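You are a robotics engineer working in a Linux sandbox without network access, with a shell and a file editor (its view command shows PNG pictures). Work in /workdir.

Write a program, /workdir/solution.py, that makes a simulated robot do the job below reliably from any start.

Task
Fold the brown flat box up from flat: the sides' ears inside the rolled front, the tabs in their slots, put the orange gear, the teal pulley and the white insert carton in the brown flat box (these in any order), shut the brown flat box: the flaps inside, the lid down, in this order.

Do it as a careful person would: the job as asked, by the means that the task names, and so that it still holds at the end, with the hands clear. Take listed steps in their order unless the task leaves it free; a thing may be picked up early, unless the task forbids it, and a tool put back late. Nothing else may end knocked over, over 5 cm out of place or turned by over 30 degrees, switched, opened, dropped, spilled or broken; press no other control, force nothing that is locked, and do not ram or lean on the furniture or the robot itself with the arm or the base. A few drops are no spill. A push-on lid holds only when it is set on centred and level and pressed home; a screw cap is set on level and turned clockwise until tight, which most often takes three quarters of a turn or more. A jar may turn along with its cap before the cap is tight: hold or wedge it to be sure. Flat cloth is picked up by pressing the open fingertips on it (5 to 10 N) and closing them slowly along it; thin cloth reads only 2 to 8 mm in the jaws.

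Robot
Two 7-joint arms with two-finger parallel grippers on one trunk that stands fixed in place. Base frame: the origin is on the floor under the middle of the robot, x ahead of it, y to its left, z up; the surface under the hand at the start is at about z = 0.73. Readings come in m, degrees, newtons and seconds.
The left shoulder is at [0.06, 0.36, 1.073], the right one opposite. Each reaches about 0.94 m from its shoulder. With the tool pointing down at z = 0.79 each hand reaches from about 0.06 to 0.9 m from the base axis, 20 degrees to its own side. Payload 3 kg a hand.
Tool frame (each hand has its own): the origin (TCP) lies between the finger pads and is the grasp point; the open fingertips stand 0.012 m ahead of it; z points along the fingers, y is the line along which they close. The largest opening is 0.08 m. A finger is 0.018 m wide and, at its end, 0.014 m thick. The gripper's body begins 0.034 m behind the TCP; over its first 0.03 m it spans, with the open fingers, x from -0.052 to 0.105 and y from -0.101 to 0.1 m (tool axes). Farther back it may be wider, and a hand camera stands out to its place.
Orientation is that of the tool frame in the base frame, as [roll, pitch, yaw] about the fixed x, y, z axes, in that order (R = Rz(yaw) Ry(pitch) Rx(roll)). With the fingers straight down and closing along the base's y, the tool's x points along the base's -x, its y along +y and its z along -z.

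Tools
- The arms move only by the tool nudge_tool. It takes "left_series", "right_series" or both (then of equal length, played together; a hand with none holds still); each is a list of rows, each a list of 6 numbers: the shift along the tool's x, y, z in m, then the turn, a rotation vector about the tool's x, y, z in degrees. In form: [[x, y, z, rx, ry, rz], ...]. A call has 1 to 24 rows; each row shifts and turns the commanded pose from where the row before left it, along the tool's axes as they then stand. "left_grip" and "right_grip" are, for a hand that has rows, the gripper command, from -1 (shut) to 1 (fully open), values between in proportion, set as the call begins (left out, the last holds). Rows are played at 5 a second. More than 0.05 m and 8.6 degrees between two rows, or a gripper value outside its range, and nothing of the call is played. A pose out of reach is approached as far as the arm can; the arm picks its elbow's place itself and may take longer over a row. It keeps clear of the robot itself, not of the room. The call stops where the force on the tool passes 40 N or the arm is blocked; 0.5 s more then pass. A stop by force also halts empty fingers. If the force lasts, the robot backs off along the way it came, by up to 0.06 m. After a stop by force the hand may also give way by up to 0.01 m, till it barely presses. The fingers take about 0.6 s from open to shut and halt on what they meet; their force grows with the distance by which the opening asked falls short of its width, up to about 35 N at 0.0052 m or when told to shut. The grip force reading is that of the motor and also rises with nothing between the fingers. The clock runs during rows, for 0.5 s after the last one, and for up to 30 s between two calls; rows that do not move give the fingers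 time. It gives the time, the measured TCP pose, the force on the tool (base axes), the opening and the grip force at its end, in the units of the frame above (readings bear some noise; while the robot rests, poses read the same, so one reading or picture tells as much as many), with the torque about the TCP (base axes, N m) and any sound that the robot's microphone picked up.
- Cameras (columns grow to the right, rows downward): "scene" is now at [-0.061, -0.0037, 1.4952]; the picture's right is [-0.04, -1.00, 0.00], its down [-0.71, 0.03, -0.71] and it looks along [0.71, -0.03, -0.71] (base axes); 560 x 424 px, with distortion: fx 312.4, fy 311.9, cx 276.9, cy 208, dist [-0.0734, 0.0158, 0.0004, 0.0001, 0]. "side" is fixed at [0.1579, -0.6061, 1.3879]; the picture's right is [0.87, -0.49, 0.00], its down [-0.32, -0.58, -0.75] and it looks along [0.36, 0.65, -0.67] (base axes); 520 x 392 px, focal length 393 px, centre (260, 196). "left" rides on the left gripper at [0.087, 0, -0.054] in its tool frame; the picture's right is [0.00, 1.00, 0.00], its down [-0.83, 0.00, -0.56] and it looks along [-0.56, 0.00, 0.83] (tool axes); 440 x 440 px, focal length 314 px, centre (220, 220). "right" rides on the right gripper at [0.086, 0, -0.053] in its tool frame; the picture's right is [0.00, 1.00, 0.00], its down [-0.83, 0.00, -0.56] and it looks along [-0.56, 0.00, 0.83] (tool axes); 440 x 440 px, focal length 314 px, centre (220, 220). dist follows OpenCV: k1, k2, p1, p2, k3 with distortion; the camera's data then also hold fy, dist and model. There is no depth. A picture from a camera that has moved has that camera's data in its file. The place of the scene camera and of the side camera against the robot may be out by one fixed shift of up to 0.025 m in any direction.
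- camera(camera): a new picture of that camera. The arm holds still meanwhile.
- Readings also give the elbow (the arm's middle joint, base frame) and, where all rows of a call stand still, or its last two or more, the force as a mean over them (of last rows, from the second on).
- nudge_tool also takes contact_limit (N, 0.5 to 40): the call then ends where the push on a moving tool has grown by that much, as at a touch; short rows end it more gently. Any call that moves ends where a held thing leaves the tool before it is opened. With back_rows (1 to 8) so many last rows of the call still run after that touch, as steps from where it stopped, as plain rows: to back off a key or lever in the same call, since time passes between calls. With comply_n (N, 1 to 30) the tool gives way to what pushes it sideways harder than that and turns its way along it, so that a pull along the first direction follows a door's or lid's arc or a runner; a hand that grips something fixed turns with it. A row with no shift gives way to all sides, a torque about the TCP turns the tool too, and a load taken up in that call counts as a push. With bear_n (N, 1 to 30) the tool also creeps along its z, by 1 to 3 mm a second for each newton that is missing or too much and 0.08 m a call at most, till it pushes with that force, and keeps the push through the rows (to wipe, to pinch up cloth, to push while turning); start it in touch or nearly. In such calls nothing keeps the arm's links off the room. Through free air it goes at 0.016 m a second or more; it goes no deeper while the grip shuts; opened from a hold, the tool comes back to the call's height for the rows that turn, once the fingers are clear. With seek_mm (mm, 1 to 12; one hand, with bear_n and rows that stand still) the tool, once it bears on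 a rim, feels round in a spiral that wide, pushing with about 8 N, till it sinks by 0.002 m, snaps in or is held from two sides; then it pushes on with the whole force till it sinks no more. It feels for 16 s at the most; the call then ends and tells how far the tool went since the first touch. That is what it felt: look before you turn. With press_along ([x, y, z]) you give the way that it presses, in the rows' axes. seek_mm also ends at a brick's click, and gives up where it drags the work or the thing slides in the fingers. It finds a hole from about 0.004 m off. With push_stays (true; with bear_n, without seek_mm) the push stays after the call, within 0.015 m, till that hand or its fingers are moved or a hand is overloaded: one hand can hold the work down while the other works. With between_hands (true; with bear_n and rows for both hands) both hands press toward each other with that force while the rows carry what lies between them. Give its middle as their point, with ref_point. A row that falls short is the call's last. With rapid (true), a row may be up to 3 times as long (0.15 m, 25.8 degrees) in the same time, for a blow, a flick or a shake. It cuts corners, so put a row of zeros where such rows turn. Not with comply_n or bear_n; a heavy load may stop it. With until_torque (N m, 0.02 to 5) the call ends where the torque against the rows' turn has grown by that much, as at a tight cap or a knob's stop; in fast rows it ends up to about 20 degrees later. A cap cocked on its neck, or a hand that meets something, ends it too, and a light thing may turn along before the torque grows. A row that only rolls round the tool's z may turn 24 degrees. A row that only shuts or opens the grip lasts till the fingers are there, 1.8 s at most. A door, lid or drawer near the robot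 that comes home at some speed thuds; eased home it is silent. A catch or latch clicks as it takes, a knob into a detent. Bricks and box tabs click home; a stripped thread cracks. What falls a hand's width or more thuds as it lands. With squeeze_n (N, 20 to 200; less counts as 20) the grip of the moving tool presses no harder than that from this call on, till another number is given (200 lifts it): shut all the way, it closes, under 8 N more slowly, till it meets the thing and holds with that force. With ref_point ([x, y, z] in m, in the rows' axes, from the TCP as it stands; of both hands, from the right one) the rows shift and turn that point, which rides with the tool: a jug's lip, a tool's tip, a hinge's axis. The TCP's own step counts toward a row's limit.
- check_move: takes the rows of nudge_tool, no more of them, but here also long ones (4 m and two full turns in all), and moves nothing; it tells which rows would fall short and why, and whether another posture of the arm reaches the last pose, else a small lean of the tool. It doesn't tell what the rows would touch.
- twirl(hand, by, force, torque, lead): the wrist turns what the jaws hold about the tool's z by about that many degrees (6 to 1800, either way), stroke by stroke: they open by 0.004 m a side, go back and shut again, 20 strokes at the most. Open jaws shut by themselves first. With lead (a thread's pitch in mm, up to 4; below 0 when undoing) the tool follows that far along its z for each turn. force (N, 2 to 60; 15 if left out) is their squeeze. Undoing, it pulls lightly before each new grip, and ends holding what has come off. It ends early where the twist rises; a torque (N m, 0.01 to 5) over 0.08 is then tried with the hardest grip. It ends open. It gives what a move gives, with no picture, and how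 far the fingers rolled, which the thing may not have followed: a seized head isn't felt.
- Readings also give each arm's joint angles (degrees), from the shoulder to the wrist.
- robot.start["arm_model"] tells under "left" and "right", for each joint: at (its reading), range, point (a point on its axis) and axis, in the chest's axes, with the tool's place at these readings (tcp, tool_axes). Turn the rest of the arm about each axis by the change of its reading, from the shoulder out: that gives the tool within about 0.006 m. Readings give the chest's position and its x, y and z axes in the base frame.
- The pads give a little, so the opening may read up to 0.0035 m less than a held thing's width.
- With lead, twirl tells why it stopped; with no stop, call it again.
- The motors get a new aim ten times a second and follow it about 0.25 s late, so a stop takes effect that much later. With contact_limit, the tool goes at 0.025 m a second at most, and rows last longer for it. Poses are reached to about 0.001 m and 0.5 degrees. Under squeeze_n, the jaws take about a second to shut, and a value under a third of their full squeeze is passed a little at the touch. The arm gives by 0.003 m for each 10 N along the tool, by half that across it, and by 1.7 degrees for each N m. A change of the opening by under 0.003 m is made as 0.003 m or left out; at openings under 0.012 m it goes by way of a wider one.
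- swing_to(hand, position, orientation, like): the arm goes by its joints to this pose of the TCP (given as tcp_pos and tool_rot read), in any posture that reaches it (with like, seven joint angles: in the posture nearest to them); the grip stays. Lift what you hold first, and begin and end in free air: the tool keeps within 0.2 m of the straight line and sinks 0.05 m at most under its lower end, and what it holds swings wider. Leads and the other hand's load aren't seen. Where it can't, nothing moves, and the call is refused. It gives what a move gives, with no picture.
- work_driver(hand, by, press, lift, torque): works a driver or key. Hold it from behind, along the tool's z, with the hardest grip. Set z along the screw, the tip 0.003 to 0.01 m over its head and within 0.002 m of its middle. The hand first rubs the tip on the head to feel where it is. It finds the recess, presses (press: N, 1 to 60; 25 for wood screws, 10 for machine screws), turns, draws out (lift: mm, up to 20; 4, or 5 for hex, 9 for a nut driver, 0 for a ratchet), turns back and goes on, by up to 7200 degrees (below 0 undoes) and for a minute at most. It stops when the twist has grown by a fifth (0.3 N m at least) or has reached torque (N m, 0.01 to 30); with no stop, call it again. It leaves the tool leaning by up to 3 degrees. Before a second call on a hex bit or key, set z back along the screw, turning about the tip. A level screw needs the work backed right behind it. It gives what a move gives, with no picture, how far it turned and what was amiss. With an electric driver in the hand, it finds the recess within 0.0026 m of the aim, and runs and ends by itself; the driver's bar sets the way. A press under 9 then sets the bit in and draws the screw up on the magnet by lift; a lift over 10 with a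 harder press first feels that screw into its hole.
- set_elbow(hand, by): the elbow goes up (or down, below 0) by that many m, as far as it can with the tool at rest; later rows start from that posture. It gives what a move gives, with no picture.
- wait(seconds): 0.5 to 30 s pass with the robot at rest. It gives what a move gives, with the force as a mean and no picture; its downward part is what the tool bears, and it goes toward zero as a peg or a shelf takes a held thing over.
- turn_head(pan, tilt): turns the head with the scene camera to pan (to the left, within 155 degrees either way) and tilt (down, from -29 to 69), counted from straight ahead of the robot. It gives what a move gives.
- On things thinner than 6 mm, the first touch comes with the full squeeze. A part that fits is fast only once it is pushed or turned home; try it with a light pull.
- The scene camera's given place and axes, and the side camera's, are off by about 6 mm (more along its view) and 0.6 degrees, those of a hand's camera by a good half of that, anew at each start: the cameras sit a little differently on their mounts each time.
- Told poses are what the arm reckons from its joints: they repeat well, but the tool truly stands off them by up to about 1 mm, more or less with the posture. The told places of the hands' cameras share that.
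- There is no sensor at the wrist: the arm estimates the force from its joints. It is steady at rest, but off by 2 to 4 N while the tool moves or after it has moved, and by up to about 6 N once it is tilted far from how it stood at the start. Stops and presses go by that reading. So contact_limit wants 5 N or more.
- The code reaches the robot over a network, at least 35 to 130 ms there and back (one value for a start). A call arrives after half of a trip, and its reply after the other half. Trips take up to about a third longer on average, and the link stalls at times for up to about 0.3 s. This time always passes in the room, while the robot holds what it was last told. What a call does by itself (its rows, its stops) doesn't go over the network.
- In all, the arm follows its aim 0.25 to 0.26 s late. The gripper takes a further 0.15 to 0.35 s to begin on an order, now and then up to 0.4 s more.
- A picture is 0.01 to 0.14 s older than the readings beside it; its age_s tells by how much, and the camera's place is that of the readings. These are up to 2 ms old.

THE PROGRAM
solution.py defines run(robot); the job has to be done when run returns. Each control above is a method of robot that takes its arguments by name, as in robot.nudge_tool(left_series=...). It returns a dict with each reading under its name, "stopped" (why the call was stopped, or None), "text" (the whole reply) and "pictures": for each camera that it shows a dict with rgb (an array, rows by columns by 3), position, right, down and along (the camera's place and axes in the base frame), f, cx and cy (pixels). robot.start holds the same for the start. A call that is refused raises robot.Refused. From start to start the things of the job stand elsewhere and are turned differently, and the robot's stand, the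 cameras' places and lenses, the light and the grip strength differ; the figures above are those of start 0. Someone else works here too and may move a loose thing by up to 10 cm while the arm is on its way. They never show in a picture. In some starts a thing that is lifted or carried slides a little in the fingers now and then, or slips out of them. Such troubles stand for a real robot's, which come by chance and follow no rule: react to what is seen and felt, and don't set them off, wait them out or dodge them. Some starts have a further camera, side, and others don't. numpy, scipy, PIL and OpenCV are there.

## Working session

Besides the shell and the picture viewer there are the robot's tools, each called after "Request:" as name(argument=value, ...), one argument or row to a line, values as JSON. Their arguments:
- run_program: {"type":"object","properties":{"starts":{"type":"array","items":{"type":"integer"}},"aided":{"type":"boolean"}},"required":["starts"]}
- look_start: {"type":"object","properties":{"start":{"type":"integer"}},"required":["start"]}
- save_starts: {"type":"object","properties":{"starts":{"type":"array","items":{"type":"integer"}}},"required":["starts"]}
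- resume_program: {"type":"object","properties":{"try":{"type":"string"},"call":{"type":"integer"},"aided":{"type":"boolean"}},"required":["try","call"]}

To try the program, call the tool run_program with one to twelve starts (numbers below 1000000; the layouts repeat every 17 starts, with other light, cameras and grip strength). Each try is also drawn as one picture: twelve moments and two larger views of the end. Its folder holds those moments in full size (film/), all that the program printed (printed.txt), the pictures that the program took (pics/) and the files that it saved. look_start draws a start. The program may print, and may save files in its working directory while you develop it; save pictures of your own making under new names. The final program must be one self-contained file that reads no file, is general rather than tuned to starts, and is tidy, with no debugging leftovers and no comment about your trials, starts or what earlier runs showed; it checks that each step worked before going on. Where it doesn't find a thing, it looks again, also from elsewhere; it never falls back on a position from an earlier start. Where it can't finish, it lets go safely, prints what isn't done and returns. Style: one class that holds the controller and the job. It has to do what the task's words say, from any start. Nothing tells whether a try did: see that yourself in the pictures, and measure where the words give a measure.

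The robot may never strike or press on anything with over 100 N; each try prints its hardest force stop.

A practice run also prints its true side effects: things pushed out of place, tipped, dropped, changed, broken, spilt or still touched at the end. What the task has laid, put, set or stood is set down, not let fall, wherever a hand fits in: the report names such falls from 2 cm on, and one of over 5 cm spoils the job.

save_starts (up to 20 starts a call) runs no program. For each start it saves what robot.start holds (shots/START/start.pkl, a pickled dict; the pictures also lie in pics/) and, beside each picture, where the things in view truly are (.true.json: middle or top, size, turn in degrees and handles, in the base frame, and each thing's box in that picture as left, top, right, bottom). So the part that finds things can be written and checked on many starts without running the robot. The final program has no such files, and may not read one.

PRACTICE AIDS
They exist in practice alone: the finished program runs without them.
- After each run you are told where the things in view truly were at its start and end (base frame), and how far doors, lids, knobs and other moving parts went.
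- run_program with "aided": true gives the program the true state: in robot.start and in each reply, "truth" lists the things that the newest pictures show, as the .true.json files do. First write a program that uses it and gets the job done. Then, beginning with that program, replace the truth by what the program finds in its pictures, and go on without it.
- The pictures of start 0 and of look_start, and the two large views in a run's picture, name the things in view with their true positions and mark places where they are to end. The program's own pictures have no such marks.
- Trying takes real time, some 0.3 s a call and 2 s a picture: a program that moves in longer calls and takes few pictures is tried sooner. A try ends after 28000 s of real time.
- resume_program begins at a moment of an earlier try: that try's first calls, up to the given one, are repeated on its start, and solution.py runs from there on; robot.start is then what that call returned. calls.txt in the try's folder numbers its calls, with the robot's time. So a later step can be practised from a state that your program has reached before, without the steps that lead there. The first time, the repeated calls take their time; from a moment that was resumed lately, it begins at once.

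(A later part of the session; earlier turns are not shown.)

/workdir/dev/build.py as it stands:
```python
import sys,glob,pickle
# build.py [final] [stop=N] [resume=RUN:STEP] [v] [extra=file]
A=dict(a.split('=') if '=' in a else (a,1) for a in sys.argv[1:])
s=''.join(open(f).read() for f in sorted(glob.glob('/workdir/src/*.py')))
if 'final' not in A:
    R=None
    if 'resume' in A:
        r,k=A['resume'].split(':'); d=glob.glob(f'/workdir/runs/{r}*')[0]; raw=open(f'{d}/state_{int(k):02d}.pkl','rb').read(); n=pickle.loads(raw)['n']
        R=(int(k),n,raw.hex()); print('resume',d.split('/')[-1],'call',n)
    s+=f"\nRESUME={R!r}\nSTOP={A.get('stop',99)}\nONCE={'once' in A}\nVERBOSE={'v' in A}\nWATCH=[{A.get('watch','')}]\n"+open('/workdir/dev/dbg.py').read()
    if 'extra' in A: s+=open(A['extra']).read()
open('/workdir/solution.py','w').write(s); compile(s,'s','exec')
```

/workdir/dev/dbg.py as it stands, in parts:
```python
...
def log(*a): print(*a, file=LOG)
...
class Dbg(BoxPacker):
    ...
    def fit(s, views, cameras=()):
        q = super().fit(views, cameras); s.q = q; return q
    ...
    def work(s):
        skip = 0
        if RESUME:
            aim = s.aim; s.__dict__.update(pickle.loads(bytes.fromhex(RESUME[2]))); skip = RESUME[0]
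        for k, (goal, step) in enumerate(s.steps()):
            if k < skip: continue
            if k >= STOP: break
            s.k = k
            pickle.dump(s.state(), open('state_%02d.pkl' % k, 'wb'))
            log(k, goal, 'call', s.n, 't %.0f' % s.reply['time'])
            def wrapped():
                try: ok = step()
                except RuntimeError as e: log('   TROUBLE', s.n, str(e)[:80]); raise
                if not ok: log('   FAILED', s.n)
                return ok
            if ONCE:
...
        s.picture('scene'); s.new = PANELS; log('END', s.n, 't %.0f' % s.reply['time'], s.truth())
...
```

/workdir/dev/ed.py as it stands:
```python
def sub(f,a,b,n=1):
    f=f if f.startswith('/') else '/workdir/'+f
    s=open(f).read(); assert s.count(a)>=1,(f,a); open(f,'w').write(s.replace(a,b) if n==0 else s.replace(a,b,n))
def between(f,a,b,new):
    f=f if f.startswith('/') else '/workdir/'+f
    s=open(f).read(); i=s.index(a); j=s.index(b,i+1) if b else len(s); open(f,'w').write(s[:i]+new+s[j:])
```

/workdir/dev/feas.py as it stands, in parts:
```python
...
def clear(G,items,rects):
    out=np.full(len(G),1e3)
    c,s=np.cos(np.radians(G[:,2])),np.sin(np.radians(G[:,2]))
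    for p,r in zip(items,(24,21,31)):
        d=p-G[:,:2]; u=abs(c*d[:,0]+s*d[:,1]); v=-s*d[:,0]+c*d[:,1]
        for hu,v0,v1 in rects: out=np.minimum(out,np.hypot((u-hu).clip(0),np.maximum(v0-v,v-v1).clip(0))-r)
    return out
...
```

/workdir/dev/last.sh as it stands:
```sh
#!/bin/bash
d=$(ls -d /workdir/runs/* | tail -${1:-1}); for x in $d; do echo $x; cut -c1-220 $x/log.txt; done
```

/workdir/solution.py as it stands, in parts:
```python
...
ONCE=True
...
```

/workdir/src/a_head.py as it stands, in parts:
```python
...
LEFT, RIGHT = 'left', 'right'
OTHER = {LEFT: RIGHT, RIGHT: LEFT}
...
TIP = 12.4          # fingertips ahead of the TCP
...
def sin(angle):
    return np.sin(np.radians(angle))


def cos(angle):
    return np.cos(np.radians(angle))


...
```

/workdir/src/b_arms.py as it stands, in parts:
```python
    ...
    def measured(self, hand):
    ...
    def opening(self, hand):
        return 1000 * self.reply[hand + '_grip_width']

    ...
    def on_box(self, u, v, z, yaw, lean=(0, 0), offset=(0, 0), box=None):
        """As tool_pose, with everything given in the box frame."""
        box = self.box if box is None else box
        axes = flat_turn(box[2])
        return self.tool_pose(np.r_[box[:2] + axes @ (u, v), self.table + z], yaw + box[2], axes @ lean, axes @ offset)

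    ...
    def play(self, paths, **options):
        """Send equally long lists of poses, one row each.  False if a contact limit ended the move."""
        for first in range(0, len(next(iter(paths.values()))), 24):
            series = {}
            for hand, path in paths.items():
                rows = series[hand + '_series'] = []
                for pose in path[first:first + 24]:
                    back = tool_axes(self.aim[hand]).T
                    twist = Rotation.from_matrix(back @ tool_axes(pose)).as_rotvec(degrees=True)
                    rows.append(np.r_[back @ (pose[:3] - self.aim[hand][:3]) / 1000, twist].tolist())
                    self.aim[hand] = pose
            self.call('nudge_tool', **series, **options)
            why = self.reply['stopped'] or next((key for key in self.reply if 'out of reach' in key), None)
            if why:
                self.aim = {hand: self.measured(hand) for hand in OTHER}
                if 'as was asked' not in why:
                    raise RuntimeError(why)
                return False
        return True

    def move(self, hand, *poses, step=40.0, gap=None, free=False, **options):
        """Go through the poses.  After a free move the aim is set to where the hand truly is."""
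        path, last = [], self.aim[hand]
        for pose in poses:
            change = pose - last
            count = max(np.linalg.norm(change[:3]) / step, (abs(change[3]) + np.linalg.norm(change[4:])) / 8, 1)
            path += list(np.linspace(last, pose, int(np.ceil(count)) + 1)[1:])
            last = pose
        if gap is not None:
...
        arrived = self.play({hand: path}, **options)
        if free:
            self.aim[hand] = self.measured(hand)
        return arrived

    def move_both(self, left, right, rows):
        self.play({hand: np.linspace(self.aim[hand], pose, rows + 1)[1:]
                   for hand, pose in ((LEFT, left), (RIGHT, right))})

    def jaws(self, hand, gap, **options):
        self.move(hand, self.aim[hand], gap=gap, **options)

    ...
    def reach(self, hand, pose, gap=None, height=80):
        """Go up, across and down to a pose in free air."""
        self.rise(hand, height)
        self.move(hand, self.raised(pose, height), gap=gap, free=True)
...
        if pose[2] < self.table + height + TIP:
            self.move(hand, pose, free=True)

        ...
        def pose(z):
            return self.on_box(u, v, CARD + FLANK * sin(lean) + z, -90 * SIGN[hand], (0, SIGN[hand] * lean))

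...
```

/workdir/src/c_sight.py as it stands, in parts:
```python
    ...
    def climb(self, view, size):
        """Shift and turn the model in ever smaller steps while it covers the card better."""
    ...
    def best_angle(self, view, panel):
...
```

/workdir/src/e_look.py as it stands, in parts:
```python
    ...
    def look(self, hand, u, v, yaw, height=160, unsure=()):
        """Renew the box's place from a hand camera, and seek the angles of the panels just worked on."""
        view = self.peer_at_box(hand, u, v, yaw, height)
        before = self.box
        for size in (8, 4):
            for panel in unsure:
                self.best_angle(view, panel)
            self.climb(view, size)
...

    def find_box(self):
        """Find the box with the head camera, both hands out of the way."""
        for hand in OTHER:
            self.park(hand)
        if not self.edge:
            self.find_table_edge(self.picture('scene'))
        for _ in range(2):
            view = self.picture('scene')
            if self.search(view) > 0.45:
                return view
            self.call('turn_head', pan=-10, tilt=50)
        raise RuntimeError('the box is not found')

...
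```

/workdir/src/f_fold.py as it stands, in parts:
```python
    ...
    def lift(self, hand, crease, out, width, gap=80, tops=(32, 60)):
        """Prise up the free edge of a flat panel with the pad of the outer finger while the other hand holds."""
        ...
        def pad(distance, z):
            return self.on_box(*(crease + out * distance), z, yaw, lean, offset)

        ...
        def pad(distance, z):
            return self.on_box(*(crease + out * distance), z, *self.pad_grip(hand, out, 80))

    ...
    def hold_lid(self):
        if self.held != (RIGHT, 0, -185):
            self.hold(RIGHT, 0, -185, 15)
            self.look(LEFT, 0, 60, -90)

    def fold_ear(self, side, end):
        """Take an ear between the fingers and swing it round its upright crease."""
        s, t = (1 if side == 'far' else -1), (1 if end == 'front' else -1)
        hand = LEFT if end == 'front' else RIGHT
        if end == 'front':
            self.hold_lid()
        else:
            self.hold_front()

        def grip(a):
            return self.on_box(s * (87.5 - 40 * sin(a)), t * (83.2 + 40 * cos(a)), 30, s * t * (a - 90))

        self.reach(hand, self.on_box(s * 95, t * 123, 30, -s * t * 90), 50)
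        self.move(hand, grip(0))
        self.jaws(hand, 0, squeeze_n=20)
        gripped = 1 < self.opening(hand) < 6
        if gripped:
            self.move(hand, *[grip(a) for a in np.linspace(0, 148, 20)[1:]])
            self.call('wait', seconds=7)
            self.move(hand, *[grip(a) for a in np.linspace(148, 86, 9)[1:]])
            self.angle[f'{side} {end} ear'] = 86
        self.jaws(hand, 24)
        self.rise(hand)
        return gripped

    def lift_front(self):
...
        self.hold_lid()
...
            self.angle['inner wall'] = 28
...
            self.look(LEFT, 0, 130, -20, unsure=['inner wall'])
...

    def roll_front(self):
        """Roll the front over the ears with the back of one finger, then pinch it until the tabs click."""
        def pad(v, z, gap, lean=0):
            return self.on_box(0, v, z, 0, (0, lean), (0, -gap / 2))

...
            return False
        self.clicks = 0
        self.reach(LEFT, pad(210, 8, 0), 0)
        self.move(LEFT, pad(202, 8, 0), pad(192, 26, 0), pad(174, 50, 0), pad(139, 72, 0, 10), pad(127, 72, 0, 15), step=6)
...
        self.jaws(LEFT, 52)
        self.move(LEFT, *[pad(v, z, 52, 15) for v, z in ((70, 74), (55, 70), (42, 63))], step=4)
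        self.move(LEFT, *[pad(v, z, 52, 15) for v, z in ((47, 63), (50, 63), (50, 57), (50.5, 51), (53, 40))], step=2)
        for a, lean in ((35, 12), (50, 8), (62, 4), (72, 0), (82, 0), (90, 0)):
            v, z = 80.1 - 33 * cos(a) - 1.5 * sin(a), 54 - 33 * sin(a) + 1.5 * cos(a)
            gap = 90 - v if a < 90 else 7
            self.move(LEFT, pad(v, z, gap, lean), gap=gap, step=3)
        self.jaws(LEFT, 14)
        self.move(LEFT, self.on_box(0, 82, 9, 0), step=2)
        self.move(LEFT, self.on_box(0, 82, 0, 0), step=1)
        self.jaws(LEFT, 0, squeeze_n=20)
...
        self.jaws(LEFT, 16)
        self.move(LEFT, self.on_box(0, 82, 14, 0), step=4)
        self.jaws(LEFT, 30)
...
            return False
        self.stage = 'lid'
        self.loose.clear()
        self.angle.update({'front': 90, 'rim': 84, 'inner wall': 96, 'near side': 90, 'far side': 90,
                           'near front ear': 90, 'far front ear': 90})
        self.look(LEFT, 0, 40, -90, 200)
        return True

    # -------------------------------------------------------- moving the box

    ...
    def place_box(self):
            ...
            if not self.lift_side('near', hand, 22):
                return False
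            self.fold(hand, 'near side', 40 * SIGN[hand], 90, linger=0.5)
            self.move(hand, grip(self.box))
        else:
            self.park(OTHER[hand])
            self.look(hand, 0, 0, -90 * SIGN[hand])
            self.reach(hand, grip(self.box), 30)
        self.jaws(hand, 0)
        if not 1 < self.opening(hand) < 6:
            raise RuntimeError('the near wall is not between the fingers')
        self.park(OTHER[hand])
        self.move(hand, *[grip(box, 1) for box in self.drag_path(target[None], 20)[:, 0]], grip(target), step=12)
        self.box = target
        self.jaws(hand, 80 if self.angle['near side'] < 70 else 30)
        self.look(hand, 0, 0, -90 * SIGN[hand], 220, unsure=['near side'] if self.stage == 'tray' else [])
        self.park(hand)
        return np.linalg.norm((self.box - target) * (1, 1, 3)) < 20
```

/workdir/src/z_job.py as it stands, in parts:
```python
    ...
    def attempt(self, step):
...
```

```bash
cd /workdir && python3 - <<'EOF'
exec(open('/workdir/dev/ed.py').read())
f='src/b_arms.py'
sub(f,'''            options[hand + '_grip'] = float(np.clip(gap / 40 - 1, -1, 1))
''','''            options = {hand + '_grip': float(np.clip(gap / 40 - 1, -1, 1)), 'squeeze_n': 200, **options}
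''')
sub(f,'''        if pose[2] < self.table + height + TIP:
''','''        if gap is not None and abs(self.opening(hand) - gap) > 4:
            self.jaws(hand, gap)
        if pose[2] < self.table + height + TIP:
''')
f='src/e_look.py'
between(f,'''        before = self.box
        for size in (8, 4):''','''    def find_box''','''        before = self.box
        for size in (8, 4):
            for panel in unsure:
                self.best_angle(view, panel)
            self.climb(view, size)
        seen = self.fit([view])[0]
        if seen < 0.55 or self.held and np.linalg.norm((self.box - before) * (1, 1, 2)) > 20:
            self.box = before
            raise RuntimeError('the box is not seen where it should be')

''')
f='src/f_fold.py'
between(f,'''    def lift_front(self):''','''    def roll_front''','''    def lift_front(self):
        """Raise the free edge of the front unless it is seen raised already.  True if it stays up."""
        chain = ('front', 'rim', 'inner wall')
        self.hold_lid()
        self.look(LEFT, 0, 130, -90, unsure=[panel for panel in chain if panel in self.loose])
        if sum(self.angle[panel] for panel in chain) < 18:
            self.lift(LEFT, np.array([0, 141]), np.array([0, 1]), 52.5)
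            self.angle['inner wall'] = 28
            self.loose.update(chain)
            self.look(LEFT, 0, 130, -20, unsure=['inner wall'])
        return sum(self.angle[panel] for panel in chain) >= 18

''')
sub(f,'''        self.hold_lid()
        self.clicks = 0
''','''        if not self.lift_front():
            return False
        self.clicks = 0
''')
sub(f,'''        self.jaws(LEFT, 0, squeeze_n=200)
        self.jaws(LEFT, 16)''','''        self.jaws(LEFT, 0)
        self.jaws(LEFT, 16)''')
sub(f,'''        self.jaws(hand, 0, squeeze_n=200)
        self.jaws(hand, 0)
''','''        self.jaws(hand, 0)
''')
between(f,'''        self.loose.clear()''','''    # -------------------------------------------------------- moving''','''        if self.clicks < 2:
            return False
        self.stage = 'lid'
        self.loose.clear()
        self.angle.update({'front': 90, 'rim': 84, 'inner wall': 96, 'near side': 90, 'far side': 90,
                           'near front ear': 90, 'far front ear': 90})
        self.look(LEFT, 0, 40, -90, 200)
        return True

''')
sub(f,'''        self.jaws(LEFT, 52)
''','''        self.angle.update(dict.fromkeys(('front', 'rim', 'inner wall'), 50))
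        self.jaws(LEFT, 52)
''')
f='dev/dbg.py'
sub(f,'''            if not s.attempt(wrapped): log('GIVE UP'); break''','''            if ONCE:
                try: ok = wrapped()
                except RuntimeError: ok = False
            else: ok = s.attempt(wrapped)
            if not ok: log('GIVE UP'); break''')
sub('dev/build.py',"VERBOSE={'v' in A}","ONCE={'once' in A}\\nVERBOSE={'v' in A}")
EOF
python3 dev/build.py resume=048_start3:12 watch=12,22,23 once; grep -n "yield" src/z_job.py
```

```text
resume 048_start3 call 178
20:        yield 'the cameras calibrated', self.calibrate
21:        yield 'the three things found', lambda: self.find_things(RADIUS)
22:        yield 'the blank brought within reach', self.place_box
24:            yield f'the {side} side raised', lambda: self.angle[side + ' side'] >= 18 or self.lift_side(side)
26:            yield f'the {side} side folded up', lambda: self.fold_side(side)
28:            yield f'the {side} {end} ear folded in', lambda: self.fold_ear(side, end)
29:        yield 'the front raised', self.lift_front
30:        yield 'the front rolled over and its tabs in their slots', self.roll_front
31:        yield 'the things found again', lambda: self.find_things(RADIUS)
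32:        yield 'the tray brought within reach', self.place_box
34:            yield f'the {name} put in', lambda: self.pack(name)
35:        yield 'the box placed for shutting', self.place_box
37:            yield f'the {side} flap bent', lambda: self.fold_wing(side)
38:        yield 'the front flap bent', self.fold_flap
39:        yield 'the lid raised', self.raise_lid
40:        yield 'the flaps inside and the lid down', self.shut_lid
```

Request:
resume_program(
  try="048_start3",
  call=178,
  aided=true,
)

```text
start 3: the program ran to its end; ended at 386 s after 22 calls; force stops 0; side effects: parts box front is still touched; parts box inner is still touched; parts box lid is still touched; picture: runs/050_start3/film.png
truly, at the start (base frame, m): brown flat box middle [0.608, -0.079, 0.731], turned 143.0 degrees; orange gear middle [0.515, 0.188, 0.741], turned -88.0 degrees; brown flat box inside top [0.607, -0.08, 0.733], turned 143.0 degrees; teal pulley middle [0.63, 0.188, 0.74], turned 60.0 degrees; white insert carton middle [0.724, 0.17, 0.74], turned -111.0 degrees; brown flat box back wall middle [0.541, -0.169, 0.731], turned to -0.0 degrees (shut 90.0, open 0.0); brown flat box lid middle [0.476, -0.254, 0.731], turned to -0.0 degrees (shut 90.0, open 0.0); brown flat box right back ear middle [0.452, -0.101, 0.731], turned to 0.0 degrees (shut 90.0, open 0.0); brown flat box right lid wing middle [0.393, -0.196, 0.731], turned to 0.0 degrees (shut 90.0, open 0.0); brown flat box left back ear middle [0.63, -0.236, 0.731], turned to 0.0 degrees (shut 90.0, open 0.0); brown flat box left lid wing middle [0.556, -0.318, 0.731], turned to 0.0 degrees (shut 90.0, open 0.0); brown flat box right side middle [0.519, -0.012,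 0.731], turned to 0.0 degrees (shut 90.0, open 0.0); brown flat box left side middle [0.698, -0.146, 0.731], turned to -0.0 degrees (shut 90.0, open 0.0); brown flat box lid flap middle [0.415, -0.336, 0.731], turned to 0.0 degrees (shut 90.0, open 0.0); brown flat box front wall middle [0.676, 0.011, 0.731], turned to -0.0 degrees (shut 90.0, open 0.0); brown flat box right front ear middle [0.586, 0.078, 0.731], turned to -0.0 degrees (shut 90.0, open 0.0)
truly, at the end (base frame, m): brown flat box middle [0.625, -0.1, 0.731], turned 177.0 degrees; orange gear middle [0.515, 0.188, 0.741], turned -88.0 degrees; brown flat box inside top [0.625, -0.102, 0.733], turned 177.0 degrees; teal pulley middle [0.63, 0.188, 0.74], turned 60.0 degrees; white insert carton middle [0.724, 0.17, 0.74], turned -111.0 degrees; brown flat box inner wall middle [0.629, -0.032, 0.767], turned to 105.7 degrees (shut 90.0, open 0.0); brown flat box front wall middle [0.63, -0.013, 0.757], turned to 88.8 degrees (shut 90.0, open 0.0); brown flat box wall top middle [0.63, -0.015, 0.785], turned to 40.1 degrees (shut 90.0, open 0.0); brown flat box lid middle [0.613, -0.319, 0.731], turned to 0.0 degrees (shut 90.0, open 0.0); brown flat box left front ear middle [0.689, -0.02, 0.759], turned to 89.5 degrees (shut 90.0, open 0.0); brown flat box right front ear middle [0.571, -0.014, 0.759], turned to 89.5 degrees (shut 90.0, open 0.0); brown flat box back wall middle [0.619, -0.212, 0.731], turned to -0.0 degrees (shut 90.0, open 0.0); brown flat box left lid wing middle [0.714, -0.328, 0.732], turned to 0.3 degrees (shut 90.0, open 0.0); brown flat box right lid wing middle [0.511, -0.317, 0.732], turned to 0.1 degrees (shut 90.0, open 0.0); brown flat box left side middle [0.713,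 -0.105, 0.757], turned to 85.7 degrees (shut 90.0, open 0.0); brown flat box right side middle [0.537, -0.095, 0.757], turned to 85.7 degrees (shut 90.0, open 0.0)
truly, parts that move: brown flat box back wall turns from 90 (shut) to 0 (open) degrees: -0 at the start, -0.1 to -0 on the way, -0 at the end; brown flat box lid turns from 90 (shut) to 0 (open) degrees: -0 at the start, -0 to 0.1 on the way, 0 at the end; brown flat box right back ear turns from 90 (shut) to 0 (open) degrees: 0 at the start, 0 to 85.4 on the way, 85.4 at the end; brown flat box right lid wing turns from 90 (shut) to 0 (open) degrees: 0 at the start, 0 to 0.1 on the way, 0.1 at the end; brown flat box left back ear turns from 90 (shut) to 0 (open) degrees: 0 at the start, 0 to 85.9 on the way, 85.9 at the end; brown flat box left lid wing turns from 90 (shut) to 0 (open) degrees: 0 at the start, 0 to 0.3 on the way, 0.3 at the end; brown flat box right side turns from 90 (shut) to 0 (open) degrees: 0 at the start, 0 to 85.7 on the way, 85.7 at the end; brown flat box left side turns from 90 (shut) to 0 (open) degrees: -0 at the start, -0 to 85.7 on the way, 85.7 at the end
```

```bash
cd /workdir; dev/last.sh 1; python3 dev/clr.py 050 40
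```

```text
/workdir/runs/050_start3
12 the front rolled over and its tabs in their slots call 178 t 358
    . 179 l [  0 143 160] [0 0 1] g80 [1 0 1] t0 nbe=85 fbe=86 iw=16 ffe=86 nfe=87 RI=9
   look 181 l 1.00 [ 624.4 -102.8   -3.9] err [-0.6 -0.8 -0.9] iw 23/16 RI 2/9
    . 182 l [ -1 210  81] [ 0 -1  2] g0 [1 1 1] t0 
    . 184 l [  1 210   8] [0 0 0] g0 [1 1 1] t0 
    . 186 l [  0 128  74] [-1  4  2] g0 [1 1 1] t0 iw=38 RI=27 FR=45
    . 188 l [  1 128  75] [2 2 1] g52 [1 1 1] t0 iw=32 RI=23 FR=67
    . 190 l [ 0 68 58] [0 4 4] g52 [1 1 1] t0 RI=42 iw=37 FR=92 ffe=106 nfe=108
    . 192 l [-1 76 37] [-1 -2  8] g52 [1 1 1] t0 RI=40 iw=78 FR=87 nfe=89 ffe=89
    . 194 l [-1 70 35] [0 0 4] g38 [1 2 1] t0 iw=87 RI=38 FR=89 nfe=91 ffe=91 ns=84 fs=84
    . 196 l [-1 73 31] [-2  2  6] g33 [1 2 1] t0 iw=100 ffe=89 nfe=89
   STOP 198 stopped in row 2 (left hand): the held thing left the tool; the commanded pose is now the measured one [-0.7 76.6 28.7] [-0.3 -0.5  2.3] [   2.7 -182.4    5.1] [-2.1 -1.3  4.4]
    . 198 l [-1 77 29] [ 0 -1  2] g27 [0 3 1] t0 iw=106 RI=40 fs=86 ns=86
   TROUBLE 199 stopped in row 2 (left hand): the held thing left the tool; the commanded pose i
GIVE UP
END 200 t 386 err [-0.6 -2.8 -0.9] iw 50/106 FR 50/89 RI 50/40 LI 0/0 ffe 86/90 nfe 86/90 BA 0/-0 fw 0/0 nw 0/0 fs 83/86 ns 84/86
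050_start3 
```

```bash
cd /workdir && python3 - <<'EOF'
exec(open('/workdir/dev/ed.py').read())
f='src/b_arms.py'
sub(f,'''                self.aim = {hand: self.measured(hand) for hand in OTHER}
''','''                self.aim, self.held = {hand: self.measured(hand) for hand in OTHER}, None
''')
sub(f,'''    def move_both(''','''    def insist(self, hand, pose, **options):
        """Move on to a pose even when card that only brushes both fingers is reported as dropped."""
        for _ in range(3):
            try:
                return self.move(hand, pose, **options)
            except RuntimeError as stop:
                if 'left the tool' not in str(stop):
                    raise

    def move_both(''')
sub(f,'''        self.move(hand, self.aim[hand], gap=gap, **options)''','''        self.insist(hand, self.aim[hand], gap=gap, **options)''')
f='src/f_fold.py'
sub(f,'self.move(LEFT, pad(v, z, gap, lean), gap=gap, step=3)','self.insist(LEFT, pad(v, z, gap, lean), gap=gap, step=3)')
sub(f,'self.move(LEFT, self.on_box(0, 82, 9, 0), step=2)','self.insist(LEFT, self.on_box(0, 82, 9, 0), step=2)')
sub(f,'self.move(LEFT, self.on_box(0, 82, 0, 0), step=1)','self.insist(LEFT, self.on_box(0, 82, 0, 0), step=1)')
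sub(f,'self.move(LEFT, self.on_box(0, 82, 14, 0), step=4)','self.insist(LEFT, self.on_box(0, 82, 14, 0), step=4)')
EOF
python3 dev/build.py resume=048_start3:12 watch=12,22,23 once
```

```text
resume 048_start3 call 178
```

Request:
resume_program(
  try="048_start3",
  call=178,
  aided=true,
)

```text
start 3: the program ran to its end; ended at 404 s after 48 calls; force stops 0; side effects: parts box inner is still touched; parts box lid is still touched; picture: runs/051_start3/film.png
truly, at the start (base frame, m): brown flat box middle [0.608, -0.079, 0.731], turned 143.0 degrees; orange gear middle [0.515, 0.188, 0.741], turned -88.0 degrees; brown flat box inside top [0.607, -0.08, 0.733], turned 143.0 degrees; teal pulley middle [0.63, 0.188, 0.74], turned 60.0 degrees; white insert carton middle [0.724, 0.17, 0.74], turned -111.0 degrees; brown flat box back wall middle [0.541, -0.169, 0.731], turned to -0.0 degrees (shut 90.0, open 0.0); brown flat box lid middle [0.476, -0.254, 0.731], turned to -0.0 degrees (shut 90.0, open 0.0); brown flat box right back ear middle [0.452, -0.101, 0.731], turned to 0.0 degrees (shut 90.0, open 0.0); brown flat box right lid wing middle [0.393, -0.196, 0.731], turned to 0.0 degrees (shut 90.0, open 0.0); brown flat box left back ear middle [0.63, -0.236, 0.731], turned to 0.0 degrees (shut 90.0, open 0.0); brown flat box left lid wing middle [0.556, -0.318, 0.731], turned to 0.0 degrees (shut 90.0, open 0.0); brown flat box right side middle [0.519, -0.012, 0.731], turned to 0.0 degrees (shut 90.0, open 0.0); brown flat box left side middle [0.698, -0.146, 0.731], turned to -0.0 degrees (shut 90.0, open 0.0); brown flat box lid flap middle [0.415, -0.336, 0.731], turned to 0.0 degrees (shut 90.0, open 0.0); brown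 flat box front wall middle [0.676, 0.011, 0.731], turned to -0.0 degrees (shut 90.0, open 0.0); brown flat box right front ear middle [0.586, 0.078, 0.731], turned to -0.0 degrees (shut 90.0, open 0.0)
truly, at the end (base frame, m): brown flat box middle [0.623, -0.095, 0.732], turned 177.0 degrees; orange gear middle [0.515, 0.188, 0.741], turned -88.0 degrees; brown flat box inside top [0.623, -0.096, 0.733], turned 177.0 degrees; teal pulley middle [0.63, 0.188, 0.74], turned 60.0 degrees; white insert carton middle [0.724, 0.17, 0.74], turned -111.0 degrees; brown flat box inner wall middle [0.627, -0.023, 0.765], turned to 109.5 degrees (shut 90.0, open 0.0); brown flat box front wall middle [0.627, -0.007, 0.757], turned to 88.7 degrees (shut 90.0, open 0.0); brown flat box wall top middle [0.627, -0.009, 0.785], turned to 45.1 degrees (shut 90.0, open 0.0); brown flat box lid middle [0.611, -0.313, 0.731], turned to 0.0 degrees (shut 90.0, open 0.0); brown flat box left front ear middle [0.686, -0.014, 0.758], turned to 89.5 degrees (shut 90.0, open 0.0); brown flat box right front ear middle [0.569, -0.008, 0.758], turned to 89.5 degrees (shut 90.0, open 0.0); brown flat box back wall middle [0.617, -0.207, 0.732], turned to -0.0 degrees (shut 90.0, open 0.0); brown flat box left lid wing middle [0.712, -0.322, 0.732], turned to 0.3 degrees (shut 90.0, open 0.0); brown flat box right lid wing middle [0.509, -0.311, 0.732], turned to 0.1 degrees (shut 90.0, open 0.0); brown flat box left side middle [0.71, -0.099, 0.757], turned to 87.5 degrees (shut 90.0, open 0.0); brown flat box right side middle [0.535, -0.09, 0.757], turned to 87.5 degrees (shut 90.0, open 0.0)
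truly, parts that move: brown flat box back wall turns from 90 (shut) to 0 (open) degrees: -0 at the start, -0.9 to 0.4 on the way, -0 at the end; brown flat box lid turns from 90 (shut) to 0 (open) degrees: -0 at the start, -0 to 0.7 on the way, 0 at the end; brown flat box right back ear turns from 90 (shut) to 0 (open) degrees: 0 at the start, 0 to 85.4 on the way, 85.2 at the end; brown flat box right lid wing turns from 90 (shut) to 0 (open) degrees: 0 at the start, 0 to 0.1 on the way, 0.1 at the end; brown flat box left back ear turns from 90 (shut) to 0 (open) degrees: 0 at the start, 0 to 85.9 on the way, 85.7 at the end; brown flat box left lid wing turns from 90 (shut) to 0 (open) degrees: 0 at the start, 0 to 0.3 on the way, 0.3 at the end; brown flat box right side turns from 90 (shut) to 0 (open) degrees: 0 at the start, 0 to 87.5 on the way, 87.5 at the end; brown flat box left side turns from 90 (shut) to 0 (open) degrees: -0 at the start, -0 to 87.7 on the way, 87.5 at the end
```

```bash
cd /workdir; dev/last.sh 1 | tail -n +10; python3 dev/clr.py 051 40
```

```text
    . 192 l [-1 75 38] [ 0 -2  6] g52 [1 1 1] t0 iw=77 FR=87 nfe=89 ffe=89
    . 194 l [-1 70 36] [0 3 6] g38 [1 2 1] t0 iw=86 RI=36 FR=90 ffe=92 nfe=92 fs=83 ns=83
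   STOP 196 stopped in row 2 (left hand): the held thing left the tool; the commanded pose is now the measured one [-1.  72.6 33.8] [-0.7  1.   1.3] [   2.2 -182.2    5.1] [-0.8 -1.1  3.3]
    . 196 l [-1 73 34] [-1  1  1] g30 [0 0 1] t0 iw=100 ffe=89 nfe=89
    . 198 l [ 1 72 29] [-1 -1  6] g32 r [   3 -182    5] [-1 -1  4] g80 [1 1 1] t0 RI=38
    . 200 l [ 1 75 28] [-1 -1  9] g25 r [   3 -182    5] [0 0 4] g80 [1 1 1] t0 iw=109 fs=85
    . 202 l [ 1 78 25] [-1 -2  7] g23 r [   3 -181    5] [0 1 4] g80 [1 1 1] t0 iw=112 RI=43
   STOP 204 stopped in row 2 (left hand): the held thing left the tool; the commanded pose is now the measured one [ 1.3 80.3 23.5] [-0.3 -1.7  1.5] [   2.7 -181.7    5.1] [-0.7 -0.   2.5]
    . 204 l [ 1 80 23] [ 0 -2  2] g16 r [   3 -182    5] [-1  0  2] g80 [1 1 1] t0 iw=119 RI=48
    . 206 l [ 1 82 23] [ 1 -3  4] g16 r [   3 -182    5] [-1  0  2] g80 [0 2 1] t0 fs=87
    . 208 l [ 1 83 22] [-1  0  4] g10 r [   3 -182    5] [-1 -1  2] g80 [0 1 0] t0 iw=123 RI=54
    . 210 l [ 0 82 22] [1 0 3] g14 r [   3 -182    5] [-1 -1  2] g80 [-1  2  0] t0 iw=119 RI=51
    . 212 l [ 1 83 12] [0 1 8] g15 r [   3 -182    5] [-1  0  2] g80 [-2  3  0] t0 iw=121
    . 214 l [ 2 82 12] [-8  6 26] g15 r [   2 -181    6] [-1  0  2] g80 [-1  3  0] t0 iw=118 RI=53
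    . 216 l [ 2 83 11] [-7  5 24] g11 r [   2 -182    6] [-1  0  2] g80 [0 1 0] t0 iw=121 RI=56
    . 218 l [ 2 83 11] [-6  6 23] g9 r [   2 -181    6] [-1  0  2] g80 [1 1 0] t0 RI=58
    . 220 l [ 2 82 12] [-1 -2  2] g16 r [   3 -181    5] [0 0 2] g80 [0 4 1] t0 iw=118 RI=53
    . 222 l [ 0 82 15] [ 0  0 -2] g16 r [   3 -182    5] [ 0 -1  2] g80 [-2  4  1] t1 
    . 224 l [ 0 82 15] [-1 -1  0] g30 r [   3 -182    5] [ 0 -1  2] g80 [-2  8  1] t0 iw=110 RI=45 ns=88
   FAILED 225
GIVE UP
END 226 t 404 err [ 1.4 -7.8 -0.9] iw 50/110 FR 50/89 RI 50/45 LI 0/0 ffe 86/90 nfe 86/90 BA 0/-0 fw 0/0 nw 0/0 fs 83/88 ns 84/88
051_start3 
```

```bash
cd /workdir && python3 - <<'EOF'
exec(open('/workdir/dev/ed.py').read())
f='src/b_arms.py'
sub(f,'''        for _ in range(3):
            try:
                return self.move(hand, pose, **options)
            except RuntimeError as stop:
                if 'left the tool' not in str(stop):
                    raise
''','''        held, other = self.held, self.aim[OTHER[hand]]
        for _ in range(3):
            try:
                return self.move(hand, pose, **options)
            except RuntimeError as stop:
                if 'left the tool' not in str(stop):
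                    raise
                self.move(OTHER[hand], other, step=4)
                self.held = held
''')
f='src/f_fold.py'
between(f,'''        for a, lean in ((35, 12)''','''        if self.clicks < 2:''','''        for a, lean in ((35, 12), (50, 8), (62, 4), (70, 0)):
            v, z = 80.1 - 33 * cos(a) - 1.5 * sin(a), 54 - 33 * sin(a) + 1.5 * cos(a)
            self.insist(LEFT, pad(v, z, 92 - v, lean), gap=92 - v, step=3)
        for _ in range(3):
            self.insist(LEFT, self.on_box(0, 83, 14, 0), gap=28, step=3)
            self.insist(LEFT, self.on_box(0, 82, 0, 0), step=1.5)
            self.insist(LEFT, self.on_box(0, 82, -1, 0), gap=17)
            self.jaws(LEFT, 0)
            self.jaws(LEFT, 16)
            if self.clicks >= 2:
                break
        self.insist(LEFT, self.on_box(0, 82, 14, 0), gap=28, step=4)
''')
open('/workdir/dev/x_text.py','w').write('''
_call = Dbg.call
def call2(s, control, **kw):
    _call(s, control, **kw)
    if s.k == 12:
        keys = [k for k in s.reply if not any(w in k for w in ('_tcp','_rot','_force','_torque','_grip','joint','elbow','chest','head pan','time','text','pictures','truth','stopped'))]
        if keys: log('      keys', {k: s.reply[k] for k in keys})
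Dbg.call = call2
''')
EOF
python3 dev/build.py resume=048_start3:12 watch=12,22,23 once extra=dev/x_text.py
```

```text
resume 048_start3 call 178
```

Request:
resume_program(
  try="048_start3",
  call=178,
  aided=true,
)

```text
start 3: the program ran to its end; ended at 415 s after 56 calls; force stops 0; side effects: parts box inner is still touched; parts box lid is still touched; picture: runs/052_start3/film.png
truly, at the start (base frame, m): brown flat box middle [0.608, -0.079, 0.731], turned 143.0 degrees; orange gear middle [0.515, 0.188, 0.741], turned -88.0 degrees; brown flat box inside top [0.607, -0.08, 0.733], turned 143.0 degrees; teal pulley middle [0.63, 0.188, 0.74], turned 60.0 degrees; white insert carton middle [0.724, 0.17, 0.74], turned -111.0 degrees; brown flat box back wall middle [0.541, -0.169, 0.731], turned to -0.0 degrees (shut 90.0, open 0.0); brown flat box lid middle [0.476, -0.254, 0.731], turned to -0.0 degrees (shut 90.0, open 0.0); brown flat box right back ear middle [0.452, -0.101, 0.731], turned to 0.0 degrees (shut 90.0, open 0.0); brown flat box right lid wing middle [0.393, -0.196, 0.731], turned to 0.0 degrees (shut 90.0, open 0.0); brown flat box left back ear middle [0.63, -0.236, 0.731], turned to 0.0 degrees (shut 90.0, open 0.0); brown flat box left lid wing middle [0.556, -0.318, 0.731], turned to 0.0 degrees (shut 90.0, open 0.0); brown flat box right side middle [0.519, -0.012, 0.731], turned to 0.0 degrees (shut 90.0, open 0.0); brown flat box left side middle [0.698, -0.146, 0.731], turned to -0.0 degrees (shut 90.0, open 0.0); brown flat box lid flap middle [0.415, -0.336, 0.731], turned to 0.0 degrees (shut 90.0, open 0.0); brown flat box front wall middle [0.676, 0.011, 0.731], turned to -0.0 degrees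 (shut 90.0, open 0.0); brown flat box right front ear middle [0.586, 0.078, 0.731], turned to -0.0 degrees (shut 90.0, open 0.0)
truly, at the end (base frame, m): brown flat box middle [0.626, -0.101, 0.734], turned 177.0 degrees; orange gear middle [0.515, 0.188, 0.741], turned -88.0 degrees; brown flat box inside top [0.626, -0.103, 0.735], turned 177.0 degrees; teal pulley middle [0.63, 0.188, 0.74], turned 60.0 degrees; white insert carton middle [0.724, 0.17, 0.74], turned -111.0 degrees; brown flat box front wall middle [0.631, -0.015, 0.762], turned to 88.6 degrees (shut 90.0, open 0.0); brown flat box inner wall middle [0.63, -0.028, 0.765], turned to 92.8 degrees (shut 90.0, open 0.0); brown flat box wall top middle [0.631, -0.018, 0.788], turned to 72.0 degrees (shut 90.0, open 0.0); brown flat box lid middle [0.613, -0.32, 0.731], turned to 0.8 degrees (shut 90.0, open 0.0); brown flat box right front ear middle [0.573, -0.015, 0.762], turned to 89.5 degrees (shut 90.0, open 0.0); brown flat box left front ear middle [0.689, -0.022, 0.762], turned to 89.5 degrees (shut 90.0, open 0.0); brown flat box back wall middle [0.619, -0.213, 0.732], turned to 0.4 degrees (shut 90.0, open 0.0); brown flat box right lid wing middle [0.511, -0.317, 0.732], turned to 0.1 degrees (shut 90.0, open 0.0); brown flat box left lid wing middle [0.714, -0.33, 0.732], turned to 0.3 degrees (shut 90.0, open 0.0); brown flat box right back ear middle [0.562, -0.184, 0.759], turned to 85.3 degrees (shut 90.0, open 0.0); brown flat box left back ear middle [0.679, -0.19, 0.759], turned to 85.8 degrees (shut 90.0, open 0.0)
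truly, parts that move: brown flat box back wall turns from 90 (shut) to 0 (open) degrees: -0 at the start, -2.8 to 0.4 on the way, 0.4 at the end; brown flat box lid turns from 90 (shut) to 0 (open) degrees: -0 at the start, -0 to 2.1 on the way, 0.8 at the end; brown flat box right back ear turns from 90 (shut) to 0 (open) degrees: 0 at the start, 0 to 85.4 on the way, 85.3 at the end; brown flat box right lid wing turns from 90 (shut) to 0 (open) degrees: 0 at the start, 0 to 0.1 on the way, 0.1 at the end; brown flat box left back ear turns from 90 (shut) to 0 (open) degrees: 0 at the start, 0 to 85.9 on the way, 85.8 at the end; brown flat box left lid wing turns from 90 (shut) to 0 (open) degrees: 0 at the start, 0 to 0.3 on the way, 0.3 at the end; brown flat box right side turns from 90 (shut) to 0 (open) degrees: 0 at the start, 0 to 88.6 on the way, 88.6 at the end; brown flat box left side turns from 90 (shut) to 0 (open) degrees: -0 at the start, -0 to 88.5 on the way, 88.4 at the end
```

```bash
cd /workdir; dev/last.sh 1 | tail -n +10; python3 dev/clr.py 052 40
```

```text
    . 190 l [ 0 67 58] [0 3 4] g52 [1 1 1] t0 iw=38 RI=42 FR=92 ffe=106 nfe=108
    . 192 l [-1 75 37] [ 1 -4  7] g52 [1 1 1] t0 RI=39 iw=78 FR=87 nfe=89 ffe=89
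    . 194 l [-1 71 36] [1 1 6] g39 [0 2 1] t0 iw=85 RI=37 FR=89 ffe=91 nfe=91 fs=83 ns=83
    . 196 l [-1 73 32] [ 1 -2  8] g34 [0 2 1] t0 iw=96
    . 198 l [-1 75 30] [ 1 -3  7] g29 [0 2 1] t0 iw=104 fs=85 ns=85
    . 200 l [-1 77 27] [ 1 -3  7] g25 [0 2 1] t0 iw=109 RI=41
    . 202 l [-1 79 18] [ 0 -5  6] g29 [0 2 1] t0 iw=113 RI=45
    . 204 l [-1 78 11] [-9 -1 21] g28 [0 2 1] t0 FR=90 iw=101 RI=59 ns=88 fs=88
    . 206 l [-1 81 10] [-9  3 23] g17 [0 2 1] t1 iw=99 RI=72 LI=2 BA=-3
    . 208 l [ 0 81 10] [-9  5 23] g16 [0 2 1] t0 LI=0 BA=-1
      keys {'left_mean force': [-8.96, 4.68, 21.31], 'right_mean force': [0.63, -4.88, 25.35]}
    . 210 l [ 0 81 10] [-9  3 22] g17 [0 2 1] t0 
      keys {'left_mean force': [-8.82, 4.25, 21.44], 'right_mean force': [0.64, -4.94, 25.33]}
    . 212 l [-1 82 14] [-2 -4 -1] g28 [0 2 1] t1 FR=89 RI=67
    . 214 l [ 0 79  9] [-7 -1 17] g28 [0 2 1] t0 FR=90 iw=86 RI=78
    . 216 l [ 0 79  9] [-9  0 19] g19 [0 2 1] t0 iw=89
    . 218 l [ 0 80  9] [-8  0 21] g18 [0 2 1] t0 iw=92 FR=89
      keys {'left_mean force': [-8.6, 0.52, 19.24], 'right_mean force': [0.5, -4.93, 25.4]}
    . 220 l [ 0 81 10] [ 0 -3  1] g16 [0 2 1] t0 iw=104 RI=68
      keys {'left_mean force': [-1.42, -0.88, 1.58], 'right_mean force': [-0.6, -4.92, 26.49]}
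    . 222 l [-1 82 14] [-2 -2 -2] g29 [0 2 1] t1 iw=95 RI=71
    . 224 l [ 0 80  9] [-6  0 16] g28 [0 2 1] t0 iw=82 RI=82
    . 226 l [-1 79  9] [-6 -2 18] g20 [0 2 1] t0 iw=86
    . 228 l [ 0 79  9] [-6 -1 19] g20 [0 2 1] t0 
      keys {'left_mean force': [-6.62, -0.52, 18.47], 'right_mean force': [0.54, -4.81, 25.4]}
    . 230 l [ 0 81 11] [1 0 2] g16 [1 2 1] t0 iw=103 RI=69
      keys {'left_mean force': [0.4, 0.53, 2.06], 'right_mean force': [-0.6, -5.02, 26.5]}
    . 232 l [-1 81 15] [ 0 -2 -1] g28 [1 2 1] t1 iw=93 RI=72
   FAILED 233
GIVE UP
END 234 t 414 err [-1.6 -1.8 -0.9] FR 50/89 iw 50/93 RI 50/72 LI 0/1 nfe 86/90 ffe 86/90 BA 0/0 nw 0/0 fw 0/0 nbe 86/85 fbe 86/86
052_start3 
```

```bash
cd /workdir && python3 - <<'EOF'
exec(open('/workdir/dev/ed.py').read())
f='src/f_fold.py'
between(f,'''        for _ in range(3):
            self.insist(LEFT, self.on_box(0, 83, 14, 0)''','''        if self.clicks < 2:''','''        self.insist(LEFT, self.on_box(0, 83, 14, 0), gap=28, step=3)
        self.insist(LEFT, self.on_box(0, 82, 0, 0), step=1.5)
        self.insist(LEFT, self.on_box(0, 82, -1, 0), gap=17)
        for _ in range(3):
            self.insist(LEFT, self.on_box(0, 83, 11, 0), step=3)
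            self.jaws(LEFT, 0)
            self.insist(LEFT, self.on_box(0, 83, -1, 0), step=2)
            self.insist(LEFT, self.on_box(0, 83, 0, 0), gap=16)
            self.insist(LEFT, self.on_box(0, 83, -2, 0), step=1)
            if self.clicks >= 2:
                break
        self.insist(LEFT, self.on_box(0, 82, 14, 0), step=4)
        self.jaws(LEFT, 30)
''')
EOF
python3 dev/build.py resume=048_start3:12 watch=12,22,23 once
```

```text
resume 048_start3 call 178
```

Request:
resume_program(
  try="048_start3",
  call=178,
  aided=true,
)

```text
start 3: the program ran to its end; ended at 422 s after 72 calls; force stops 0; side effects: parts box inner is still touched; parts box lid is still touched; picture: runs/053_start3/film.png
truly, at the start (base frame, m): brown flat box middle [0.608, -0.079, 0.731], turned 143.0 degrees; orange gear middle [0.515, 0.188, 0.741], turned -88.0 degrees; brown flat box inside top [0.607, -0.08, 0.733], turned 143.0 degrees; teal pulley middle [0.63, 0.188, 0.74], turned 60.0 degrees; white insert carton middle [0.724, 0.17, 0.74], turned -111.0 degrees; brown flat box back wall middle [0.541, -0.169, 0.731], turned to -0.0 degrees (shut 90.0, open 0.0); brown flat box lid middle [0.476, -0.254, 0.731], turned to -0.0 degrees (shut 90.0, open 0.0); brown flat box right back ear middle [0.452, -0.101, 0.731], turned to 0.0 degrees (shut 90.0, open 0.0); brown flat box right lid wing middle [0.393, -0.196, 0.731], turned to 0.0 degrees (shut 90.0, open 0.0); brown flat box left back ear middle [0.63, -0.236, 0.731], turned to 0.0 degrees (shut 90.0, open 0.0); brown flat box left lid wing middle [0.556, -0.318, 0.731], turned to 0.0 degrees (shut 90.0, open 0.0); brown flat box right side middle [0.519, -0.012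, 0.731], turned to 0.0 degrees (shut 90.0, open 0.0); brown flat box left side middle [0.698, -0.146, 0.731], turned to -0.0 degrees (shut 90.0, open 0.0); brown flat box lid flap middle [0.415, -0.336, 0.731], turned to 0.0 degrees (shut 90.0, open 0.0); brown flat box front wall middle [0.676, 0.011, 0.731], turned to -0.0 degrees (shut 90.0, open 0.0); brown flat box right front ear middle [0.586, 0.078, 0.731], turned to -0.0 degrees (shut 90.0, open 0.0)
truly, at the end (base frame, m): brown flat box middle [0.625, -0.1, 0.732], turned 176.0 degrees; orange gear middle [0.515, 0.188, 0.741], turned -88.0 degrees; brown flat box inside top [0.625, -0.102, 0.733], turned 176.0 degrees; teal pulley middle [0.63, 0.188, 0.74], turned 60.0 degrees; white insert carton middle [0.724, 0.17, 0.74], turned -111.0 degrees; brown flat box front wall middle [0.631, -0.013, 0.757], turned to 88.6 degrees (shut 90.0, open 0.0); brown flat box inner wall middle [0.63, -0.027, 0.763], turned to 101.6 degrees (shut 90.0, open 0.0); brown flat box wall top middle [0.631, -0.015, 0.784], turned to 57.7 degrees (shut 90.0, open 0.0); brown flat box lid middle [0.612, -0.319, 0.731], turned to 0.0 degrees (shut 90.0, open 0.0); brown flat box right front ear middle [0.572, -0.013, 0.758], turned to 89.5 degrees (shut 90.0, open 0.0); brown flat box left front ear middle [0.689, -0.02, 0.758], turned to 89.5 degrees (shut 90.0, open 0.0); brown flat box back wall middle [0.619, -0.212, 0.731], turned to -0.0 degrees (shut 90.0, open 0.0); brown flat box right lid wing middle [0.51, -0.316, 0.732], turned to 0.1 degrees (shut 90.0, open 0.0); brown flat box left lid wing middle [0.713, -0.328, 0.732], turned to 0.3 degrees (shut 90.0, open 0.0); brown flat box right side middle [0.538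, -0.095, 0.757], turned to 87.8 degrees (shut 90.0, open 0.0); brown flat box left side middle [0.713, -0.105, 0.757], turned to 87.8 degrees (shut 90.0, open 0.0)
truly, parts that move: brown flat box back wall turns from 90 (shut) to 0 (open) degrees: -0 at the start, -2 to 0.7 on the way, -0 at the end; brown flat box lid turns from 90 (shut) to 0 (open) degrees: -0 at the start, -0 to 1.5 on the way, 0 at the end; brown flat box right back ear turns from 90 (shut) to 0 (open) degrees: 0 at the start, 0 to 85.4 on the way, 85.3 at the end; brown flat box right lid wing turns from 90 (shut) to 0 (open) degrees: 0 at the start, 0 to 0.1 on the way, 0.1 at the end; brown flat box left back ear turns from 90 (shut) to 0 (open) degrees: 0 at the start, 0 to 85.9 on the way, 85.8 at the end; brown flat box left lid wing turns from 90 (shut) to 0 (open) degrees: 0 at the start, 0 to 0.3 on the way, 0.3 at the end; brown flat box right side turns from 90 (shut) to 0 (open) degrees: 0 at the start, 0 to 88 on the way, 87.8 at the end; brown flat box left side turns from 90 (shut) to 0 (open) degrees: -0 at the start, -0 to 88.4 on the way, 87.8 at the end
```

```bash
cd /workdir; dev/last.sh 1 | tail -n +16; python3 dev/clr.py 053 40
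```

```text
    . 202 l [ 0 75 27] [-2 -5  7] g29 [1 2 1] t0 iw=104 fs=85 ns=85
   STOP 204 stopped in row 1 (left hand): the held thing left the tool; the commanded pose is now the measured one [-0.3 77.5 26.4] [-0.4 -0.1  0.8] [   2.4 -181.9    5.1] [-2.9 -1.8  5.4]
    . 204 l [ 0 77 26] [0 0 1] g26 [1 3 1] t0 iw=108 RI=42
    . 206 l [ 0 77 26] [0 2 1] g26 r [   2 -182    5] [ 1 -6 28] g80 [1 3 1] t0 
    . 208 l [ 0 78 26] [-3  0  6] g25 [1 3 1] t0 iw=109
    . 210 l [ 0 79 17] [-1 -4  5] g28 [1 3 1] t0 iw=114
    . 212 l [ 0 77 12] [-6 -2 22] g28 [1 3 1] t0 iw=104 RI=53 fs=87 ns=87
    . 214 l [ 1 82 11] [-12   5  27] g19 [1 3 1] t0 iw=109 RI=59
    . 216 l [ 1 82 11] [ 0 -3  3] g17 [1 3 1] t0 iw=111
    . 218 l [ 1 85 11] [0 3 3] g9 [1 3 1] t0 iw=120
    . 220 l [ 1 85 11] [-12   9  28] g9 [1 3 1] t0 
    . 222 l [ 2 83 10] [-7  4 22] g16 [1 3 1] t0 iw=102 RI=70
    . 224 l [ 2 83 10] [-9  5 25] g16 [1 3 1] t0 FR=91
    . 226 l [ 0 82 11] [ 1 -3  2] g16 [1 3 1] t0 iw=105 RI=66
    . 228 l [ 0 85 11] [-2  3  4] g9 [1 3 1] t0 iw=115
    . 230 l [ 0 85 11] [-13   9  28] g9 [1 3 1] t0 
    . 232 l [ 2 82 10] [-7  4 21] g16 [1 3 1] t0 iw=101 RI=71
    . 234 l [ 2 82 10] [-9  6 25] g16 [1 3 1] t0 
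    . 236 l [ 0 82 11] [ 1 -1  2] g16 [1 3 1] t0 iw=104 RI=67
    . 238 l [ 0 85 10] [-2  4  2] g9 [1 3 1] t0 iw=113
    . 240 l [ 0 85 10] [-13  10  27] g9 [1 3 0] t0 
    . 242 l [ 2 82 10] [-8  7 20] g16 [1 3 0] t0 iw=102 RI=70
    . 244 l [ 2 82 10] [-10   7  23] g16 [1 3 0] t0 
    . 246 l [ 1 82 13] [0 2 0] g16 [1 3 0] t1 iw=108 RI=63
    . 248 l [ 0 80 14] [-1 -2  0] g31 [1 3 0] t0 FR=89 iw=102 RI=58
   FAILED 249
GIVE UP
END 250 t 422 err [-0.7 -2.8  0.1] FR 50/89 iw 50/102 RI 50/58 LI 0/0 nfe 86/90 ffe 86/90 BA 0/-0 nw 0/0 fw 0/0 ns 84/88 fs 82/88
053_start3 
```

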